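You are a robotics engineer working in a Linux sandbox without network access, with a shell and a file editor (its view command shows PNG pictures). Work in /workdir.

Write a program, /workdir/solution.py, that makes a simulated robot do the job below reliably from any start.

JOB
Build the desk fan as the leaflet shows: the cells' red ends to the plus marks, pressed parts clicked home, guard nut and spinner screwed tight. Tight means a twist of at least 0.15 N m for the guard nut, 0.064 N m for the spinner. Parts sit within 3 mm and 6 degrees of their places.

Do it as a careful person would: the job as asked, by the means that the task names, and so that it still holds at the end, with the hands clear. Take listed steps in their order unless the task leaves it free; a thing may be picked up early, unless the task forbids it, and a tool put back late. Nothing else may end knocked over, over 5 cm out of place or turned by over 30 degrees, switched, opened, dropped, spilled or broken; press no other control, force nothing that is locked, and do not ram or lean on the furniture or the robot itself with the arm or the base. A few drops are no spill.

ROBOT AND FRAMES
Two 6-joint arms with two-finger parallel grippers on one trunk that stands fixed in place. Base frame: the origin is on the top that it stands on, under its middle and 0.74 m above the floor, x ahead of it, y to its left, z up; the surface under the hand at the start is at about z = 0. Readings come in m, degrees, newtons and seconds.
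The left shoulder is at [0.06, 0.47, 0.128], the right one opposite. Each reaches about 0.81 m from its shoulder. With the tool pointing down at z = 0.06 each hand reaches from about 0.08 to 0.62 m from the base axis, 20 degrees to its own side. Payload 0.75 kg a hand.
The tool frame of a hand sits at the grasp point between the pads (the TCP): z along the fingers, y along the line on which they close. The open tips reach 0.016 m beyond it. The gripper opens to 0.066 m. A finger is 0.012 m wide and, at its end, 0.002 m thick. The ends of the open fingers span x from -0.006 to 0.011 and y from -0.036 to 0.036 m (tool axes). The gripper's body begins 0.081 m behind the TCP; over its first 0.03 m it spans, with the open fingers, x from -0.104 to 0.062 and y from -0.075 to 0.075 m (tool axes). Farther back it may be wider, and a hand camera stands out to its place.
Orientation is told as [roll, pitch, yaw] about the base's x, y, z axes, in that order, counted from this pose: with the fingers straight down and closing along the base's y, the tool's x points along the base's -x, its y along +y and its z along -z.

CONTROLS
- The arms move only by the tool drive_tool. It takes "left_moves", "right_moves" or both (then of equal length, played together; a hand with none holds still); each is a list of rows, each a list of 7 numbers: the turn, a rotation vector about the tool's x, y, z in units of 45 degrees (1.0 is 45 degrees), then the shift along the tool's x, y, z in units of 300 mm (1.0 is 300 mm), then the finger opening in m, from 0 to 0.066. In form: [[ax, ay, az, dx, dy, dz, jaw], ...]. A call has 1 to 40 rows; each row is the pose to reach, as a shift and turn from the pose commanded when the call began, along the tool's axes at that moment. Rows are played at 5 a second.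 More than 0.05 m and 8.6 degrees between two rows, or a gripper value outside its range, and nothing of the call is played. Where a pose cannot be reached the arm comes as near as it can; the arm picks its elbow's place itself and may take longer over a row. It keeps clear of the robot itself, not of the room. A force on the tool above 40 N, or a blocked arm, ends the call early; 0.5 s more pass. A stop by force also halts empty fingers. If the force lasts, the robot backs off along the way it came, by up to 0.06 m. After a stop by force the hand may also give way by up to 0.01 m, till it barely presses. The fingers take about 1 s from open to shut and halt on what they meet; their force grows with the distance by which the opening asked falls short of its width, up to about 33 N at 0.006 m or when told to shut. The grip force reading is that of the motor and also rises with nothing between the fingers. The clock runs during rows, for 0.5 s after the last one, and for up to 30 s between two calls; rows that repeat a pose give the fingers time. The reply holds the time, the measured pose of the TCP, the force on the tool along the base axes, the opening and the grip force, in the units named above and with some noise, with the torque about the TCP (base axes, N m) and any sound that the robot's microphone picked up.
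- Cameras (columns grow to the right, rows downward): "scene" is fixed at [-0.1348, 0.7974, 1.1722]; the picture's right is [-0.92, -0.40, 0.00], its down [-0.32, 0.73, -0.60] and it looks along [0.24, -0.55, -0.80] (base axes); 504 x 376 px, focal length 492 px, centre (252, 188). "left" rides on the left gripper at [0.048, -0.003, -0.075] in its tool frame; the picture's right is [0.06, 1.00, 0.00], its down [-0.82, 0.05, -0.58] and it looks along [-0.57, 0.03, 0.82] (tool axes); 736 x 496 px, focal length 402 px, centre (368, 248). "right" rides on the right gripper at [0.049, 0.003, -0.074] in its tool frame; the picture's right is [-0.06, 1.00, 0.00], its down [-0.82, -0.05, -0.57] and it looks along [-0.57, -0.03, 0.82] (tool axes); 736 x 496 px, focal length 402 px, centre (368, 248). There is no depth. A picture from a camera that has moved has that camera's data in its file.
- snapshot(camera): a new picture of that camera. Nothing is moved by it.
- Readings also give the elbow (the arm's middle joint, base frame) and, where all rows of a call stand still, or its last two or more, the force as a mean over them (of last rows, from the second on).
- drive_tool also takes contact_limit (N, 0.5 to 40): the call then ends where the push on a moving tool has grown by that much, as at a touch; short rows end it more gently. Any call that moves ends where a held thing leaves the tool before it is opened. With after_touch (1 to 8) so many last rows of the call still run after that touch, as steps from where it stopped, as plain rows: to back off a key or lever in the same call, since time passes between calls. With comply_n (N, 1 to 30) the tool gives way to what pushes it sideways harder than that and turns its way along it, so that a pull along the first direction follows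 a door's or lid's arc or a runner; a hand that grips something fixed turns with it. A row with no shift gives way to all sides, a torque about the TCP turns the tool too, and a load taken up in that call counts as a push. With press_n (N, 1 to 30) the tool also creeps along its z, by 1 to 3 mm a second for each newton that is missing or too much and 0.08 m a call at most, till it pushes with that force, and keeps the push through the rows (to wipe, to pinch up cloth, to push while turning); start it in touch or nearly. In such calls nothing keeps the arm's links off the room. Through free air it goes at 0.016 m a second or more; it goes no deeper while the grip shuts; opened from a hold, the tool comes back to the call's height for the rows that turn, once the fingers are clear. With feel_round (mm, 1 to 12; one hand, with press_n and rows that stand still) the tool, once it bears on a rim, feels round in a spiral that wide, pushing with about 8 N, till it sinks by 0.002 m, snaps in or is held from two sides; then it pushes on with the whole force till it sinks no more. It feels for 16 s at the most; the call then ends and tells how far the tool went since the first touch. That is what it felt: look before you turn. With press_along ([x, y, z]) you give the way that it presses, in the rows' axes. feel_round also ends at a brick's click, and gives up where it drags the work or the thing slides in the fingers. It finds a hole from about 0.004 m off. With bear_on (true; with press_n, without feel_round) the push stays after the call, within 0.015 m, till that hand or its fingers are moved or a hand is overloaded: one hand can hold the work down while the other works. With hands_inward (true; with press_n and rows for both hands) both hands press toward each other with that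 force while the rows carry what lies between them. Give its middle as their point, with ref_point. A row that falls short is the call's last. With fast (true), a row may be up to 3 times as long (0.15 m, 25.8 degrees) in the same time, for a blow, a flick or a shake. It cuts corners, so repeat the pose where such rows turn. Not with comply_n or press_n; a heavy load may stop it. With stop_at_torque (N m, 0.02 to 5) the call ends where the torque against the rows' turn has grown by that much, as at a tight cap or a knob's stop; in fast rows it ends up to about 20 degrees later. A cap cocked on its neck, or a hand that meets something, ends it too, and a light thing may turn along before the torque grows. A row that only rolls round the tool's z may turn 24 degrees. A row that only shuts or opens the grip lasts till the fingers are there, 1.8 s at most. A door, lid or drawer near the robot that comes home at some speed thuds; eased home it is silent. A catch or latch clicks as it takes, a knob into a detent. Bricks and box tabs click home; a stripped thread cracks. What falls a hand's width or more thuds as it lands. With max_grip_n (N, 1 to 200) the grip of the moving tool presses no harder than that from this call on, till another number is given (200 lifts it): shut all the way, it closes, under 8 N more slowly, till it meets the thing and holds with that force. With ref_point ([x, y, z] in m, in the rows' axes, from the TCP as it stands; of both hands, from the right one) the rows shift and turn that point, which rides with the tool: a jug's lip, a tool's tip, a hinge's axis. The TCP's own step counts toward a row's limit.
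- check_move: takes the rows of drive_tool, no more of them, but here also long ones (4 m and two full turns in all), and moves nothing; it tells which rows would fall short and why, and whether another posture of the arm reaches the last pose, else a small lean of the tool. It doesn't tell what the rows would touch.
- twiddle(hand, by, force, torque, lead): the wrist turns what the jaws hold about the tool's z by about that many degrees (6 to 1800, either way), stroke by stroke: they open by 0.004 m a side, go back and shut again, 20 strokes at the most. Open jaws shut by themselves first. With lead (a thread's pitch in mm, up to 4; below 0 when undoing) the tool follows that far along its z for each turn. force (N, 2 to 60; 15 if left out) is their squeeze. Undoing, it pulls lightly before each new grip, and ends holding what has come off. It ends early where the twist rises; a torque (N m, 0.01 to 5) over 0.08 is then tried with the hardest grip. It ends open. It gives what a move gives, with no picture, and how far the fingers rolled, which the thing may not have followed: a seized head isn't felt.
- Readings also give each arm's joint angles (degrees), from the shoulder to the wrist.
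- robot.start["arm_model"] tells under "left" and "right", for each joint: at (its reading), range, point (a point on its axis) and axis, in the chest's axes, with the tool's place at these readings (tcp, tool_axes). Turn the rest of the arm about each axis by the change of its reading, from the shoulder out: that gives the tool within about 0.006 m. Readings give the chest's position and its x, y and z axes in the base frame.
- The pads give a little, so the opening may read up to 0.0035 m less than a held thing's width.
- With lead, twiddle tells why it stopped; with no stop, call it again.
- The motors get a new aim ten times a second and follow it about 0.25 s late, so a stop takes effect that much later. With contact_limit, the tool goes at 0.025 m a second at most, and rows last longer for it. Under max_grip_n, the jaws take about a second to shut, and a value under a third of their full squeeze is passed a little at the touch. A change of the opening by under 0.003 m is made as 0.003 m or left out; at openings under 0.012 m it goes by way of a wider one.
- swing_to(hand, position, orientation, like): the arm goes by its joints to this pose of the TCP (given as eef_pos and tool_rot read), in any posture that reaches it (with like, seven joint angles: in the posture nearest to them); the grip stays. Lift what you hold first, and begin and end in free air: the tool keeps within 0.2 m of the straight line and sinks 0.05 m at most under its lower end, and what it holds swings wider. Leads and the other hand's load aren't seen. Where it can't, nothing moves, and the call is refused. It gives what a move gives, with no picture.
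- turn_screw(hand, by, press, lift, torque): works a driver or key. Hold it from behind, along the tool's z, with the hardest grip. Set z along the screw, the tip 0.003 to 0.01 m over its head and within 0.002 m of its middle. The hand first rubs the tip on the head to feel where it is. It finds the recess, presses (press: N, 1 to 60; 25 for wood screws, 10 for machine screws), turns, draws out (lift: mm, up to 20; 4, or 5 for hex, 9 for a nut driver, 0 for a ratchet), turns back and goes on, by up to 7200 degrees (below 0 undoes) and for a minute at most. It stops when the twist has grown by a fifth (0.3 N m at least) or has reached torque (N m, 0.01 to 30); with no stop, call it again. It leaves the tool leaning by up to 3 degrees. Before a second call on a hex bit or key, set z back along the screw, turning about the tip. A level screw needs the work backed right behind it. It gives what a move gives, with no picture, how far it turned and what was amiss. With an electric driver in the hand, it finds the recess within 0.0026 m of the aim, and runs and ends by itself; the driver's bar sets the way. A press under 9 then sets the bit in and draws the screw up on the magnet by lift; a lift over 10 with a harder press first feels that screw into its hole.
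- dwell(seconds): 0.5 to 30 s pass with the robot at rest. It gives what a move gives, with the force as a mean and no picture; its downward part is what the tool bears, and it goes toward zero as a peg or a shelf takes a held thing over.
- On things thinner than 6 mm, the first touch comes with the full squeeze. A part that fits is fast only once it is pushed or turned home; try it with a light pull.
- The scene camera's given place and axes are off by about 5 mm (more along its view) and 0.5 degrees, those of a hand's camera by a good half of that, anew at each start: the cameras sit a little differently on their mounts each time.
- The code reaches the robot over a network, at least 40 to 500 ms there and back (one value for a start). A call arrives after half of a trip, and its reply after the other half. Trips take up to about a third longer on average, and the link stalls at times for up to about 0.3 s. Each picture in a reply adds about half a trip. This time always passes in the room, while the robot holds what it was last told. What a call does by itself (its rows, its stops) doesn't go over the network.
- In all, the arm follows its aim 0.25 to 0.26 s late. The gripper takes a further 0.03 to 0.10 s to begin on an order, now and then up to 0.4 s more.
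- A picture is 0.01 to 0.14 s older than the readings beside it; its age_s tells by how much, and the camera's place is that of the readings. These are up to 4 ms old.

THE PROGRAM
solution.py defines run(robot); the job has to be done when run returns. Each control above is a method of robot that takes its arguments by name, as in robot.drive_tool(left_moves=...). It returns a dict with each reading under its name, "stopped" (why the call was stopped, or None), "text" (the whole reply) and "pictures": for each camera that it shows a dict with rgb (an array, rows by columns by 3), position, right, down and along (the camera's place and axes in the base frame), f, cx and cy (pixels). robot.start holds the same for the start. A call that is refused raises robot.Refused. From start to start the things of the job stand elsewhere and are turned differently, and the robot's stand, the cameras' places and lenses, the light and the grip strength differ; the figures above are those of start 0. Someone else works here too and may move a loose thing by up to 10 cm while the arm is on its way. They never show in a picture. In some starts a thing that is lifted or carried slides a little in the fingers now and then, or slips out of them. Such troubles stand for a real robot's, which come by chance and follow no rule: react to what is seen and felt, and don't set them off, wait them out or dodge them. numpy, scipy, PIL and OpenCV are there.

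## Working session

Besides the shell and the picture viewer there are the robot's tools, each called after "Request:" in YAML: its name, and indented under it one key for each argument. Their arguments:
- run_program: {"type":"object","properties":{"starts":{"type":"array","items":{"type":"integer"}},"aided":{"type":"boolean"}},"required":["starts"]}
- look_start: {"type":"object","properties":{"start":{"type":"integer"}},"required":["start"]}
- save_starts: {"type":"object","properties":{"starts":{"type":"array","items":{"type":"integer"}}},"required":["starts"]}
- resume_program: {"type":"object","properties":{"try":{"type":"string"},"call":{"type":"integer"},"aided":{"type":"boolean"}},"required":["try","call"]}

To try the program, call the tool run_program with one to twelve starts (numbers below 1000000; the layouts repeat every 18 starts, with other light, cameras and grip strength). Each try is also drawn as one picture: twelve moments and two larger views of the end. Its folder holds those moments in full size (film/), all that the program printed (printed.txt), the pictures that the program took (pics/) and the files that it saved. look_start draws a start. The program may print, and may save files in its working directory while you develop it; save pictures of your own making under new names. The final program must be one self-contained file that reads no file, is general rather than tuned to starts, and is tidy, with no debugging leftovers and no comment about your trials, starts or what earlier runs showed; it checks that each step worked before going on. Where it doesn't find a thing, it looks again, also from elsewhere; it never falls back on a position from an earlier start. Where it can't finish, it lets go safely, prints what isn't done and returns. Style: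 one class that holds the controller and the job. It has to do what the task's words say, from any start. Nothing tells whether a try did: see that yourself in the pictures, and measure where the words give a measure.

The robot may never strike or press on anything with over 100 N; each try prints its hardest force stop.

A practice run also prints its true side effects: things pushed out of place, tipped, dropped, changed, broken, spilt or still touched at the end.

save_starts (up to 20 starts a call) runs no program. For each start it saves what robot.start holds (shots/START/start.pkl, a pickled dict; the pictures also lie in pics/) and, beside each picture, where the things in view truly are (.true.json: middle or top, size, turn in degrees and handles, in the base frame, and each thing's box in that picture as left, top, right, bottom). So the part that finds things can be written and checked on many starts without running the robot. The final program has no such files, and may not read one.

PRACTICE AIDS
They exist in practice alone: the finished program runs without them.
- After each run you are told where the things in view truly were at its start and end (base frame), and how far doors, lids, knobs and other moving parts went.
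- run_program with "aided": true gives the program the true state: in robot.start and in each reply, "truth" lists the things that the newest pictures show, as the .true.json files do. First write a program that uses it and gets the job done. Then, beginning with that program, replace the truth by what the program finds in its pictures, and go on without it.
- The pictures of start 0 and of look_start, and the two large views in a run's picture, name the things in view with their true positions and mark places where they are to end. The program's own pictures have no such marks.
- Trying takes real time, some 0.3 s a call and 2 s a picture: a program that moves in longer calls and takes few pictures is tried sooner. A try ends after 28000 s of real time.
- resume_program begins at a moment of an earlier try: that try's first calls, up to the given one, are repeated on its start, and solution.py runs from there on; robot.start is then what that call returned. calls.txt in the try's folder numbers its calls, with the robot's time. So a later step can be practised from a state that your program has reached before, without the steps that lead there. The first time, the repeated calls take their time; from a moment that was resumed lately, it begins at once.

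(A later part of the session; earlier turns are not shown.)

```bash
cd /workdir; for r in 229 241; do awk '/===== cell/{p=1} /===== lid/{p=0} p' runs/028_start$r/dev.txt | grep -E "push|held|snap|miss|truth|=====|SETB|choose" | sed 's/  */ /g; s/^\[\([0-9]*\) t[0-9]* r[0-9]* \(p[0-9]*\)\]/\1 \2/' | cut -c1-175 | head -44; echo; done
```

```text
102 p30 ===== cell0
102 p30 choose cell [161.1 -81.9 0. ] left lean 0 gap 38 score 13.6 q [-79. 50. 50. 0. 80. -42.]
119 p33 held 0.94 204 [ 0.2 -0. -0.1 -0. 1.1 -0.1] gap 16.7
121 p34 held 0.76 203 [ 0.1 -0.1 0. -0.1 -0.1 -0.1] gap 16.7
125 p35 held 0.74 203 [ 0. -0. 0.1 -0.1 0. -0.1] gap 16.7
133 p35 push l 4 [1. 0.2 7.1] F [ 5. -11. 10.] 10.8(0.9) t(0.7) 8.7(0.8) t(0.8) 7.7(1.0)
134 p35 push l 7 [1. 0.4 6.8] F [ 3. -8. 12.] 
135 p35 push l 11 [1.1 0.6 6.3] F [ 5. -9. 15.] 
136 p35 push l 15 [0.9 0.6 5.3] F [ 6. -11. 18.] 
137 p35 push l 19 [0.9 0.9 4.6] F [ 8. -16. 25.] 
138 p35 push l 23 [0.6 0.8 3.1] F [ 6. -10. 24.] 
139 p35 push l 27 [0.5 1. 1.8] F [ 8. -14. 28.] 
143 p36 fan foot 0.94/350 cell 0.97/204 [-0.2 -1.2 0.4 0.1] miss cell [ 0.3 -0.8 6. -1.6 -4.2 -0.3] rise 0.0
145 p37 fan foot 0.94/350 cell 0.85/243 [-0.6 -0.2 0.5 0. ] miss cell [-3.2 4.1 -1.7 -0.8 -2.4 4.6] rise 0.0
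 SETBACK the cell sits askew
147 p37 choose cell [244.1 77.2 7.3] left lean 0 gap 23 score 7.8 q [-64. 25. 94. -2. 63. -67.]
149 p38 fan foot 0.97/350 ? 0.86/245 [ 1. -0.3 -0.5 -0.2] miss cell [-2.1 -1.4 -0.8 0.1 -2.7 -0.3] rise 0.0
151 p39 fan foot 0.89/350 ? 0.81/253 [-0.5 -0. -0. 0.2] miss cell [-0.8 -0.6 1.6 0.8 -6.3 0.4] rise 0.0
164 p40 held 0.81 203 [ 2.4 0.1 -2.1 0. 2. 0.3] gap 16.7
166 p41 held 0.78 203 [ 0. 0. -0. 0. -0. -0.] gap 16.7
170 p42 held 0.79 203 [ 0.1 -0. 0. -0. 0.2 -0.1] gap 16.7
179 p42 push l 4 [0.5 0.4 5.1] F [ 4. -7. 7.] 8.8(1.2) t(1.1) 6.5(0.8) t(0.7) 5.5(0.7) t(0.7)
180 p42 push l 7 [0.6 0.5 4.3] F [ 1. -2. 8.] 
181 p42 push l 11 [0.7 0.8 1.6] F [ 4. -8. 10.] 
 #182 drive_tool {'heard': 'snap'}
182 p42 push l 15 [ 0.8 0.5 -0.1] F [ 5. -9. 17.] 
185 p42 truth foot [0.237, 0.043] -179.0 [('cell', 1, -43, 39, 0)]
185 p42 ===== cell1
187 p42 choose cell [289.6 421.7 0. ] left lean 0 gap 38 score 13.6 q [-12. -7. 141. 0. 46. 37.]
200 p45 held 0.84 205 [-0. -0. -0. 0. 0.4 0. ] gap 16.7
202 p46 held 0.76 205 [-0. 0. 0. -0. 0.1 0.1] gap 16.7
206 p47 held 0.77 206 [ 0. 0. 0.1 -0. 0.2 0. ] gap 16.7
212 p47 push l 4 [-0.3 -0.3 5.9] F [ 3. -6. 10.] 8.7(0.6) 7.2(0.6) 6.1(0.5)
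213 p47 push l 7 [-0.4 0.3 3.4] F [ 3. -7. 10.] 
 #214 drive_tool {'heard': 'snap'}
214 p47 push l 11 [-0.2 0.1 1.2] F [ 4. -9. 16.] 
217 p47 truth foot [0.237, 0.044] -179.0 [('cell', 0, -44, 20, 0), ('cell', 0, -16, 37, 0)]

135 p41 ===== cell0
135 p41 choose cell [155. 69.2 0. ] left lean 0 gap 38 score 13.8 q [-77. 21. 102. 0. 57. 20.]
148 p44 held 0.86 206 [-0.2 0.1 1.5 0. 1.2 -0. ] gap 16.6
150 p45 held 0.75 206 [-0.1 -0. 0. -0. 0. -0.2] gap 16.6
156 p46 held 0.78 206 [-0. -0. 0. -0. 0. -0.1] gap 16.6
162 p46 push l 4 [ 0.6 -0.3 6.5] F [ 2. -2. 9.] 8.7(0.3) 7.2(0.5) 6.5(0.6)
163 p46 push l 7 [0.8 0.4 5.3] F [ 4. -5. 9.] 
 #164 drive_tool {'heard': 'snap'}
164 p46 push l 11 [0.6 0.7 1.8] F [ 5. -8. 12.] 
167 p46 truth foot [0.248, 0.04] 179.0 [('cell', 1, -44, 38, 0)]
167 p46 ===== cell1
167 p46 choose cell [263.6 203.6 4. ] left lean 0 gap 38 score 13.6 q [-53. 9. 120. 0. 51. 37.]
180 p49 held 0.81 205 [ 0.5 0.1 -0.4 0. 1.2 0.3] gap 16.6
182 p50 held 0.78 207 [-0.1 -0. 0. 0.1 0. -0. ] gap 16.6
186 p51 held 0.79 207 [-0. -0.1 0. 0.1 0. -0.1] gap 16.6
196 p51 push l 4 [ 0.7 -0.4 7.2] F [ 3. -4. 12.] 9.1(0.7) t(0.7) 8.1(0.5) 7.2(0.7)
197 p51 push l 7 [ 0.7 -0.2 7. ] F [ 4. -6. 12.] 
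198 p51 push l 11 [0.7 0.2 6.4] F [ 3. -6. 15.] 
199 p51 push l 15 [0.8 0.5 5.2] F [ 5. -9. 20.] 
200 p51 push l 19 [0.6 0.7 4.5] F [ 4. -9. 21.] 
201 p51 push l 23 [0.6 0.8 3.3] F [ 6. -14. 25.] 
202 p51 push l 27 [0.2 0.9 1.4] F [ 6. -11. 25.] 
206 p52 fan foot 0.95/350 cell 0.94/117 cell 0.98/204 [0.3 0.1 0.2 0. ] miss cell [ 0. 0.3 7.5 5.6 -3.9 -2.3] rise 0.0
208 p53 fan foot 0.93/350 cell 0.90/245 cell 0.89/244 [-0.7 0.1 0.1 -0. ] miss cell [-2.4 3.7 -0.9 -0.7 -1.4 1.6] rise 0.0
 SETBACK the cell sits askew
210 p53 choose cell [260. 52. 8.1] left lean 0 gap 23 score 7.9 q [-64. 29. 86. -1. 66. -64.]
212 p54 fan foot 0.93/350 cell 0.99/202 ? 0.90/243 [ 0.4 -0.6 -0.1 -0.2] miss cell [-1.1 -0.7 0.5 0.9 -3. -2.3] rise 0.0
214 p55 fan foot 0.90/350 cell 0.68/122 ? 0.83/248 [-0.4 0.2 -0.4 0. ] miss cell [-0.7 -0.6 1.6 -0.1 -4.2 -1.8] rise 0.0
 #223 drive_tool {'stopped': 'stopped in row 4 (left hand): the held thing left the tool; the commanded pose is now the measured one'}
 SETBACK the cell slipped out of the fingers
 SETBACK not found: cell
 SETBACK not found: cell
 SETBACK not found: cell
 SETBACK not found: cell
 SETBACK not found: cell
 SETBACK not found: cell
430 p151 truth foot [0.248, 0.041] 179.0 [('cell', 0, -17, 25, -1), ('cell', 1, -44, 20, 0)]
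```

```bash
cd /workdir; wc -l src/*.py; cat dev/build.sh
```

```text
   117 src/10_geometry.py
   144 src/20_solids.py
   221 src/30_parts.py
   231 src/40_vision.py
   196 src/45_search.py
   200 src/50_arm.py
   497 src/60_builder.py
   451 src/70_job.py
     2 src/80_run.py
  2059 total
#!/bin/bash
# usage: build.sh            -> final program
#        build.sh dev [RUN/cp_name]  -> logging build (resuming from a checkpoint if given)
cd /workdir
if [ -n "$1" ]; then (cat src/[1-7]*.py dev/devkit.py; echo "RESUME = '$2'"; [ -n "$3" ] && cat dev/$3) > solution.py; else cat src/[1-8]*.py > solution.py; fi
python -m py_compile solution.py && wc -l solution.py
```

```bash
cd /workdir; cat src/10_geometry.py src/20_solids.py
```

```text
"""Builds the desk fan with two arms, guided by the hand cameras.

Lengths are in mm and angles in degrees, unless a name says otherwise. A pose is a 4 x 4 matrix.
"""
from contextlib import suppress
from itertools import chain, product
from types import SimpleNamespace

import cv2
import numpy as np
from scipy.spatial import ConvexHull
from scipy.spatial.transform import Rotation

# ---------------------------------------------------------------- poses

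UP = np.array([0.0, 0.0, 1.0])


def pose(rot=None, at=(0, 0, 0)):
    out = np.eye(4)
    if rot is not None:
        out[:3, :3] = rot
    out[:3, 3] = at
    return out


def shift(x=0.0, y=0.0, z=0.0):
    return pose(at=(x, y, z))


def spin(vector):
    """The turn given by a rotation vector."""
    return pose(cv2.Rodrigues(np.radians(np.asarray(vector, float)))[0])


def rot_x(angle):
    return spin((angle, 0, 0))


def rot_y(angle):
    return spin((0, angle, 0))


def rot_z(angle):
    return spin((0, 0, angle))


def inverse(t):
    return pose(t[:3, :3].T, -t[:3, :3].T @ t[:3, 3])


def carry(t, points):
    return np.asarray(points, float) @ t[:3, :3].T + t[:3, 3]


def turn_of(t):
    axis = np.array([t[2, 1] - t[1, 2], t[0, 2] - t[2, 0], t[1, 0] - t[0, 1]]) / 2
    cosine = (t[0, 0] + t[1, 1] + t[2, 2] - 1) / 2
    if cosine < -0.99:
        return np.degrees(Rotation.from_matrix(t[:3, :3]).as_rotvec())
    return np.degrees(axis / np.sinc(np.arctan2(norm(axis), cosine) / np.pi))


def twist_of(t):
    """A pose as six numbers: its shift and its rotation vector."""
    return np.concatenate([t[:3, 3], turn_of(t)])


def from_twist(six):
    return pose(spin(six[3:])[:3, :3], six[:3])


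def yaw_of(t):
    return np.degrees(np.arctan2(t[1, 0] - t[0, 1], t[0, 0] + t[1, 1]))


def bearing(vector):
    return np.degrees(np.arctan2(vector[1], vector[0]))


def tilt_of(t):
    return np.degrees(np.arccos(np.clip(t[2, 2], -1, 1)))


def adjoint(t):
    """Carries a small twist from the frame t to the frame in which t is given."""
    out, (x, y, z) = np.zeros((6, 6)), np.radians(t[:3, 3])
    out[:3, :3] = out[3:, 3:] = t[:3, :3]
    out[:3, 3:] = np.array([[0, -z, y], [z, 0, -x], [-y, x, 0]]) @ t[:3, :3]
    return out


def upright(t, z=0.0):
    return shift(*t[:2, 3], z) @ rot_z(yaw_of(t))


def raised(t, height):
    return shift(z=height) @ t


def wrap(angle, period=360.0):
    return (angle + period / 2) % period - period / 2


def unit(vectors):
    vectors = np.asarray(vectors, float)
    return vectors / np.maximum(np.linalg.norm(vectors, axis=-1, keepdims=True), 1e-9)


def ramp(value, zero, one):
    return np.clip((value - zero) / (one - zero), 0, 1)


def norm(vector):
    return float(np.linalg.norm(vector))


# ---------------------------------------------------------------- solids
# A shape holds what a camera can see of a thing (edge samples, limbs of round faces) and what
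# hides other things (convex hulls, tubes). An edge sample is a row of: point, tangent, the normals
# of the two faces that meet there, 1 if it shows as a crease, and the colour.

ANY, PALE, DARK, BLUE, RED, TEAL, ORANGE, MAT = range(8)
SAMPLE_STEP = 1.0


def shape(*pieces, edges=(), limbs=(), hulls=(), tubes=()):
    def stack(own, name, width):
        return np.vstack([np.reshape(own, (-1, width))] + [getattr(p, name) for p in pieces])
    edges = stack(edges, "edges", 14)
    middle = (edges[:, :3].min(0) + edges[:, :3].max(0)) / 2 if len(edges) else np.zeros(3)
    return SimpleNamespace(edges=edges, limbs=stack(limbs, "limbs", 7), tubes=stack(tubes, "tubes", 6),
                           hulls=list(hulls) + [h for p in pieces for h in p.hulls], middle=middle,
                           size=np.linalg.norm(edges[:, :3] - middle, axis=1).max(initial=0))


def placed(piece, t):
    """The piece at another pose. Round faces and tubes only stand a pose that keeps z."""
    edges, limbs, tubes = piece.edges.copy(), piece.limbs.copy(), piece.tubes.copy()
    edges[:, :3] = carry(t, edges[:, :3])
    edges[:, 3:12] = (edges[:, 3:12].reshape(-1, 3) @ t[:3, :3].T).reshape(-1, 9)
    for rows, heights in ((limbs, [3, 5]), (tubes, [4, 5])):
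        rows[:, :2] = rows[:, :2] @ t[:2, :2].T + t[:2, 3]
        rows[:, heights] += t[2, 3]
    return shape(edges=edges, limbs=limbs, tubes=tubes, hulls=[h @ inverse(t) for h in piece.hulls])


def repeated(piece, count):
    return shape(*[placed(piece, rot_z(360 * k / count)) for k in range(count)])


def line(start, end, normal_a=UP, normal_b=UP, colour=PALE, crease=True):
    start, end = np.array(start, float), np.array(end, float)
    count = max(1, int(norm(end - start) / SAMPLE_STEP))
    along = (np.arange(count)[:, None] + 0.5) / count
    rest = np.r_[unit(end - start), unit(normal_a), unit(normal_b), crease, colour]
    return shape(edges=np.c_[start + along * (end - start), np.tile(rest, (count, 1))])


def rectangle(x0, x1, y0, y1, z):
    return [(x0, y0, z), (x1, y0, z), (x1, y1, z), (x0, y1, z)]


def outline(corners, colour=ANY):
    """The border of a flat mark that faces up."""
    return shape(*[line(a, b, colour=colour) for a, b in zip(corners, corners[1:] + corners[:1])])


def opening(x0, x1, y0, y1, z, slope=90.0, above=0.0):
    """The rim of a rectangular hole whose walls fall at `slope` below it and at `above` over it."""
    corners = np.array(rectangle(x0, x1, y0, y1, z), float)
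    sides = []
    for a, b in zip(corners, np.roll(corners, -1, 0)):
        inward = np.cross(UP, unit(b - a))
        upper, lower = (UP * np.cos(s) + inward * np.sin(s) for s in np.radians([above, slope]))
        sides.append(line(a, b, upper, lower))
    return shape(*sides)


def solid(points, colour=PALE, seen=True, hides=True):
    """The convex hull of the points."""
    hull = ConvexHull(np.array(points, float))
    sides = []
    for face, (corners, others) in enumerate(zip(hull.simplices, hull.neighbors)):
        for k, other in enumerate(others):
            a, b = hull.equations[face, :3], hull.equations[other, :3]
            if seen and other > face and a @ b < 0.9999:
                sides.append(line(*hull.points[np.delete(corners, k)], a, b, colour, a @ b < 0.88))
    planes = np.unique(np.round(hull.equations, 4), axis=0)
    return shape(*sides, hulls=[planes] if hides else [])


def box(x0, x1, y0, y1, z0, z1, **look):
    return solid(rectangle(x0, x1, y0, y1, z0) + rectangle(x0, x1, y0, y1, z1), **look)


def lathe(profile, colour=PALE, hides=True):
    """A body of revolution about z. The (radius, z) profile runs up its outside."""
    profile = np.array(profile, float)
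    steps = unit(np.diff(profile, axis=0))
    normals = np.c_[steps[:, 1], -steps[:, 0]]
    rings, limbs, tubes = [], [], []
    for (radius, z), a, b in zip(profile[1:-1], normals[:-1], normals[1:]):
        angle = np.linspace(0, 2 * np.pi, max(8, int(2 * np.pi * radius / SAMPLE_STEP)), endpoint=False)
        c, s, one = np.cos(angle), np.sin(angle), np.ones_like(angle)
        rings.append(np.c_[radius * c, radius * s, z * one, -s, c, 0 * one, a[0] * c, a[0] * s, a[1] * one,
                           b[0] * c, b[0] * s, b[1] * one, (a @ b < 0.88) * one, colour * one])
    bore = profile[:, 0].min()
    for low, high, normal in zip(profile[:-1], profile[1:], normals):
        if normal[0] > 0.3:
            limbs.append([0, 0, *low, *high, colour])
            if hides:
                tubes.append([0, 0, bore, min(low[0], high[0]), low[1], high[1]])
    return shape(edges=np.vstack(rings), limbs=limbs, tubes=tubes)


def limb_samples(limbs, eye):
    """Edge samples along the lines where the round faces turn away from the eye."""
    rows = [np.zeros((0, 14))]
    for x, y, r0, z0, r1, z1, colour in limbs:
        length = np.hypot(r1 - r0, z1 - z0)
        outward, upward = (z1 - z0) / length, (r0 - r1) / length
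        cosine = (r0 - upward * (eye[2] - z0) / outward) / max(np.hypot(eye[0] - x, eye[1] - y), 1e-6)
        if abs(cosine) >= 1 or length < SAMPLE_STEP:
            continue
        along = ((np.arange(int(length / SAMPLE_STEP)) + 0.5) / int(length / SAMPLE_STEP))[:, None]
        for sign in (-1, 1):
            angle = np.arctan2(eye[1] - y, eye[0] - x) + sign * np.arccos(cosine)
            radial = np.array([np.cos(angle), np.sin(angle), 0])
            low, high = (x, y, z0) + r0 * radial, (x, y, z1) + r1 * radial
            normal, toward = outward * radial + upward * UP, 0.01 * unit(eye - low)
            rest = np.r_[unit(high - low), normal + toward, normal - toward, 0, colour]
            rows.append(np.c_[low + along * (high - low), np.tile(rest, (len(along), 1))])
    return np.vstack(rows)


def hidden(piece, points, eye, grow=-0.15):
    """Which of the points the piece, grown by a margin, hides from the eye."""
    rays = eye - points
    covered = np.zeros(len(points), bool)
    toward = eye - piece.middle
    if not len(points) or toward @ toward - (unit(rays) @ toward).max() ** 2 > (piece.size + 5) ** 2:
        return covered
    for planes in piece.hulls:
        start = planes[:, :3] @ points.T + planes[:, 3:] - grow
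        rate = planes[:, :3] @ rays.T
        cross = -start / np.where(np.abs(rate) < 1e-9, 1e-9, rate)
        enter = np.where(rate <= -1e-9, cross, 0).max(0)
        leave = np.where(rate > -1e-9, cross, 1).min(0)
        covered |= np.maximum(enter, 0) < np.minimum(leave, 1)
    rise = np.where(np.abs(rays[:, 2]) < 1e-9, 1e-9, rays[:, 2])
    flat = np.maximum((rays[:, :2] ** 2).sum(1), 1e-9)
    for x, y, inner, outer, z0, z1 in piece.tubes:
        ends = np.clip(np.sort([(z0 - grow - points[:, 2]) / rise, (z1 + grow - points[:, 2]) / rise], 0), 0, 1)
        start = points[:, :2] - (x, y)
        nearest = np.clip(-(start * rays[:, :2]).sum(1) / flat, *ends)
        first, last, least = (np.hypot(*(start + t[:, None] * rays[:, :2]).T) for t in (*ends, nearest))
        covered |= (ends[0] < ends[1]) & (least < outer + grow) & (np.maximum(first, last) > inner - grow)
    return covered
```

```bash
cd /workdir; cat src/30_parts.py
```

```text
# ---------------------------------------------------------------- the kit
# Each part's frame has its origin under its middle and z up, as it stands on the mat and in the fan.

def rounded(half_x, half_y, corner, z):
    return [(sx * (half_x - corner + corner * np.cos(a)), sy * (half_y - corner + corner * np.sin(a)), z)
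            for sx in (1, -1) for sy in (1, -1) for a in np.linspace(0, np.pi / 2, 6)]


def trimmed(piece, keep):
    """The piece with only those edge samples for which keep(x, y, z) holds."""
    piece.edges = piece.edges[keep(*piece.edges[:, :3].T)]
    return piece


def post(*steps, colour=PALE, base=0.0):
    """Round steps of (radius, top), one upon the other."""
    profile = [(0, base)]
    for radius, top in steps:
        profile += [(radius, profile[-1][1]), (radius, top)]
    return lathe(profile + [(0, profile[-1][1])], colour)


def ring(inner, outer, z0, z1, colour=PALE):
    return lathe([(inner, z0 + 1), (inner, z0), (outer, z0), (outer, z1), (inner, z1), (inner, z0 + 1)], colour)


def puck(radius, height, chamfer, colour):
    return lathe([(0, 0), (radius, 0), (radius, height - chamfer), (radius - chamfer, height), (0, height)], colour)


def foot_shape():
    top = 19.6
    plate = solid(rounded(62.0, 68.0, 10.3, 2.2) + rounded(62.0, 68.0, 10.3, top), hides=False)
    walls = [box(*b, 2, top, seen=False) for b in
             ((-62, -37.8, -58, 58), (37.8, 62, -58, 58), (-52, 52, -68, -57.3), (-52, 52, -2.6, 68))]
    marks = [outline(rectangle(x0, x1, y - half, y + half, 8.7))
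             for y in (-43.4, -16.4) for x0, x1, half in ((2.6, 21.3, 6.9), (-18.0, -6.9, 1.1))]
    socket = shape(box(-16.2, 16.2, -12.2, 12.2, top, 33.5, hides=False), opening(-11.2, 11.2, -7.2, 7.2, 32.0, 90, 50),
                   repeated(shape(box(11.2, 16.2, -12.2, 12.2, top, 33, seen=False),
                                  box(-16.2, 16.2, 7.2, 12.2, top, 33, seen=False)), 2))
    return shape(plate, *walls, opening(-37.8, 37.8, -57.3, -2.6, top), *marks, placed(socket, shift(0, 33.0)),
                 placed(post((2.8, 28.7), base=top, colour=ANY), shift(48.0, 54.0)))


def cell_shape():
    def barrel(x0, x1, colour):
        angles = np.linspace(0, 2 * np.pi, 28, endpoint=False)
        return solid([(x, 9.0 * np.cos(a), 9.0 + 9.0 * np.sin(a)) for x in (x0, x1) for a in angles], colour)

    def terminal(x, radius):
        corners = [(radius * np.cos(a), radius * np.sin(a), 0) for a in np.linspace(0, 2 * np.pi, 28, endpoint=False)]
        return placed(outline(corners), shift(x, 0, 9) @ rot_y(90 * np.sign(x)))
    band = 23.4
    red = barrel(band, 31.4, RED)
    red.edges[red.edges[:, 0] < band + 1e-3, 13] = ANY
    return shape(trimmed(barrel(-31.8, band, BLUE), lambda x, y, z: x < band - 1e-3), red,
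                 terminal(-32.0, 6.3), terminal(31.5, 5.1))


def lid_shape():
    return box(-39.7, 39.7, -29.3, 29.3, 4.6, 18.0)


def yoke_shape():
    low, high, fork = 14.8, 21.3, 45.7
    prongs = [trimmed(box(26.9, 34.9, *sorted((4.2 * s, 10.9 * s)), fork, 58.6), lambda x, y, z: z > fork + 1e-3)
              for s in (1, -1)]
    arm = trimmed(box(26.9, 34.9, -10.9, 10.9, high, fork),
                  lambda x, y, z: ((z < fork - 1e-3) | (np.abs(y) < 4)) & ((z > high + 1e-3) | (x < 28)))
    bar = trimmed(box(-34.9, 34.9, -10.9, 10.9, low, high), lambda x, y, z: (z < high - 1e-3) | (np.abs(x) < 26))
    return shape(box(-11.2, 11.2, -6.7, 6.7, 0, low), bar, repeated(shape(arm, *prongs), 2))


def pod_shape():
    return shape(lathe([(0, 0), (22.3, 0), (25.9, 8.5), (25.9, 43.5), (24.9, 44.4), (0, 44.4)]),
                 repeated(box(25, 36.9, -4.0, 4.0, 19.4, 28.5), 2), box(-11.0, 11.0, -14.0, 14.0, 44.4, 46.3),
                 post((10.8, 58.3), base=46.3), post((2.5, 87.4), base=58.3, colour=ANY))


def back_guard_shape():
    ear = shape(trimmed(box(65, 84.7, -8.9, 8.9, 27.0, 31.7), lambda x, y, z: x > 66),
                placed(post((3.5, 35.2), (2.5, 43.7), base=31.7), shift(76.9)))
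    return shape(ring(62.7, 66.0, 15.6, 31.7), lathe([(15, 0), (26.7, 0), (26.7, 2.7), (15, 2.7)]),
                 opening(-11.2, 11.2, -14.2, 14.2, 2.7), repeated(ear, 2))


def front_guard_shape():
    return shape(ring(62.9, 66.1, 0, 12.0), post((19.0, 35.3), (4.7, 40.6), base=23.9),
                 repeated(placed(ring(3.7, 8.6, 0, 4.0), shift(77.0)), 2))


def propeller_hub():
    return lathe([(2.5, 19), (2.5, 0), (14.0, 0), (14.0, 19.7), (2.5, 19.7), (2.5, 19)], TEAL)


def propeller_shape():
    corners = np.array([(10.3, 10.1, 1.1), (29.2, 39.0, 0.9), (20.9, 50.4, 3.8), (9.0, 55.1, 6.3), (-4.0, 55.7, 8.4),
                        (-16.8, 53.2, 10.1), (-28.0, 46.8, 11.1), (-34.6, 34.6, 12.0), (-29.1, 34.5, 11.8),
                        (-20.0, 29.1, 11.9), (-13.5, 21.8, 11.8), (-6.9, 11.8, 11.9)])
    blade = [line(a, b, *(unit(np.cross(b - a, UP)) / 50 + s * UP for s in (1, -1)), TEAL)
             for a, b in zip(corners, corners[1:])]
    return shape(propeller_hub(), repeated(shape(*blade, solid(corners - 1.5 * UP, seen=False)), 3))


def knob_shape():
    return puck(11.0, 13.8, 1.2, DARK)


def nut_shape():
    return lathe([(11.4, 1), (11.4, 0), (19.1, 0), (19.1, 11.0), (12.3, 11.0), (11.4, 9.7), (11.4, 1)])


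def spinner_shape():
    return puck(11.1, 16.3, 1.3, PALE)


def clip_shape():
    return puck(7.5, 14.0, 1.2, ORANGE)


def cap_shape():
    return puck(19.1, 10.2, 1.2, TEAL)


def block(half_x, half_y, top, corner=0.0, at=(0, 0)):
    """A bound of something, for keeping clear of it: an upright prism with round corners."""
    return [*at, half_x, half_y, corner, top]


def disc(radius, top, at=(0, 0)):
    return block(radius, radius, top, radius, at)


def distances(blocks, t, points):
    """How far each point is from the nearest of the blocks, which stand at the pose t."""
    local = carry(inverse(t), points)[:, None]
    beyond = np.abs(local[..., :2] - blocks[:, :2]) - blocks[:, 2:4] + blocks[:, 4:5]
    flat = np.linalg.norm(np.maximum(beyond, 0), axis=2) + np.minimum(beyond.max(2), 0) - blocks[:, 4]
    beyond = np.stack([flat, local[..., 2] - blocks[:, 5]], -1)
    return (np.linalg.norm(np.maximum(beyond, 0), axis=2) + np.minimum(beyond.max(2), 0)).min(1)


def rim_points(blocks, step=12.0):
    """Points round the outline of the blocks, at their base."""
    points = []
    for x, y, half_x, half_y, corner, _ in blocks:
        angles = np.linspace(0, 2 * np.pi, 4 * int(np.ceil(max(half_x, half_y) * 1.6 / step)), endpoint=False)
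        outward = np.c_[np.cos(angles), np.sin(angles)]
        square = np.clip(outward * 1.42, -1, 1) * (half_x - corner, half_y - corner)
        points.append(np.c_[(x, y) + square + corner * outward, 0 * angles])
    return np.vstack(points)


def grips(width, z, yaws=(0, 180), at=(0, 0), cost=0.0):
    """Ways to hold a part: how wide it is there, and where the middle of the finger tips lies."""
    return [SimpleNamespace(width=width, tips=shift(*at, z) @ rot_z(yaw) @ DOWN, cost=cost) for yaw in yaws]


def kind(piece, colour, blocks, period, holds, seats=(), entry=0.0, top=None, parent="foot", probes=(),
         clicks=False, thread=None, stall=5.0, opening=12.0):
    """What is known of a kind of part.

    period: the turn after which it looks the same (0 if round); seats: its poses in the foot's frame;
    entry: how far over its seat it first meets the fan; stall: how far over it a light push may leave it;
    top: the gap and the height of fingers that press on it; probes: telling places and their colours;
    thread: its pitch and the twist in N m that it is tightened to; opening: how far the fingers open to leave it."""
    blocks = np.array(blocks, float)
    radius = (np.hypot(*(np.abs(blocks[:, :2]) + blocks[:, 2:4] - blocks[:, 4:5]).T) + blocks[:, 4]).max()
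    return SimpleNamespace(shape=piece, built=piece, colour=colour, blocks=blocks, period=period, grips=holds,
                           seats=seats, entry=entry, top=top, parent=parent, probes=probes, clicks=clicks, thread=thread,
                           stall=stall, opening=opening, turns=range(0, 360, period or 20), count=max(len(seats), 1),
                           height=blocks[:, 5].max(), radius=radius, core=blocks[0, 2:4].min(), rim=rim_points(blocks))


def on_axis(z, x=0.0):
    return shift(x, 33, z)


DOWN = np.diag([-1.0, 1.0, -1.0, 1.0])
TIPS = shift(3, 0, 17)
ALL_ROUND = range(0, 360, 20)
CRADLE = 4.0
KIT = {
    "foot": kind(foot_shape(), PALE, [block(62, 68, 20, 10), block(17, 13, 34, at=(0, 33)), disc(4, 30, (48, 54))], 360,
                 grips(24.4, 23, at=(0, 33))),
    "cell": kind(cell_shape(), BLUE, [block(33, 9.2, 18)], 360, grips(18.2, 7),
                 [shift(0, -43.45, 9), shift(0, -16.45, 9)], 10, (7, 17.2), clicks=True, stall=6.5, opening=5,
                 probes=[((27.5, 0, 16), RED), ((-24, 0, 16), BLUE)]),
    "lid": kind(lid_shape(), PALE, [block(40, 29.5, 19)], 180, grips(59, 10),
                [shift(0, -30, 15)], 7, (20, 18), clicks=True, probes=[((0, 0, 18), PALE)]),
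    "knob": kind(knob_shape(), DARK, [disc(11, 14)], 0, grips(22, 6, ALL_ROUND),
                 [shift(48, 54, 22)], 10, (4, 13.8), clicks=True, probes=[((0, 4, 14), DARK)]),
    "yoke": kind(yoke_shape(), PALE, [block(35, 11, 59)], 180, grips(21.6, 15),
                 [on_axis(21)], 16, (4, 21.3), clicks=True, stall=7),
    "pod": kind(pod_shape(), PALE, [disc(26, 45), block(37, 4, 27), disc(11, 88)], 180,
                grips(52, 28) + grips(52, 28, (30, 150, 210, 330), cost=4),
                [on_axis(47.8)], 15, (38, 44.4), "yoke", clicks=True, stall=7),
    "back guard": kind(back_guard_shape(), PALE, [disc(66, 32), block(85, 9, 45)], 180,
                       grips(3.2, 20, at=(0, 64.4)) + grips(3.2, 20, at=(0, -64.4)),
                       [on_axis(91.3)], 15, (38, 2.7), "pod", stall=3.5, probes=[((0, 0, 1), MAT)]),
    "nut": kind(nut_shape(), PALE, [disc(19, 11)], 0, grips(38, 4, ALL_ROUND),
                [on_axis(94.3)], 14, (28, 11), "pod", thread=(1.25, 0.17), stall=10, opening=10),
    "propeller": kind(propeller_shape(), TEAL, [disc(16, 20), disc(57, 13)], 120, grips(28, 12.5, range(52, 360, 60)),
                      [on_axis(108.3)], 28, (16, 19.7), "pod", stall=3.5),
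    "spinner": kind(spinner_shape(), PALE, [disc(11, 16)], 0, grips(22, 6, ALL_ROUND),
                    [on_axis(127.9)], 9, (4, 16.3), "pod", thread=(0.84, 0.09), stall=7, opening=10,
                    probes=[((0, 0, 16), PALE)]),
    "front guard": kind(front_guard_shape(), PALE, [disc(66, 30), disc(19, 42), block(86, 9, 5)], 180,
                        grips(37.8, 30) + grips(37.8, 30, (20, 160, 200, 340), cost=2),
                        [on_axis(123.0)], 14, (20, 35.3), "back guard", stall=2.5, probes=[((0, 10, 35), PALE)]),
    "clip": kind(clip_shape(), ORANGE, [disc(7.5, 14)], 0, grips(15, 6, ALL_ROUND),
                 [on_axis(127.2, 77), on_axis(127.2, -77)], 9, None, "back guard", clicks=True, stall=5.5),
    "cap": kind(cap_shape(), TEAL, [disc(19, 10)], 0, grips(38, 3.5, ALL_ROUND),
                [on_axis(158.8)], 7, (10, 10.2), "front guard", clicks=True, probes=[((0, 0, 10), TEAL)]),
}
for kind_name, kind_of_part in KIT.items():
    kind_of_part.name = kind_name
# Once on its shaft the propeller may turn, so only its hub is looked for, and its blades may hide anything.
KIT["propeller"].built = shape(propeller_hub(), tubes=[(0, 0, 14, 56, 1, 12)])
```

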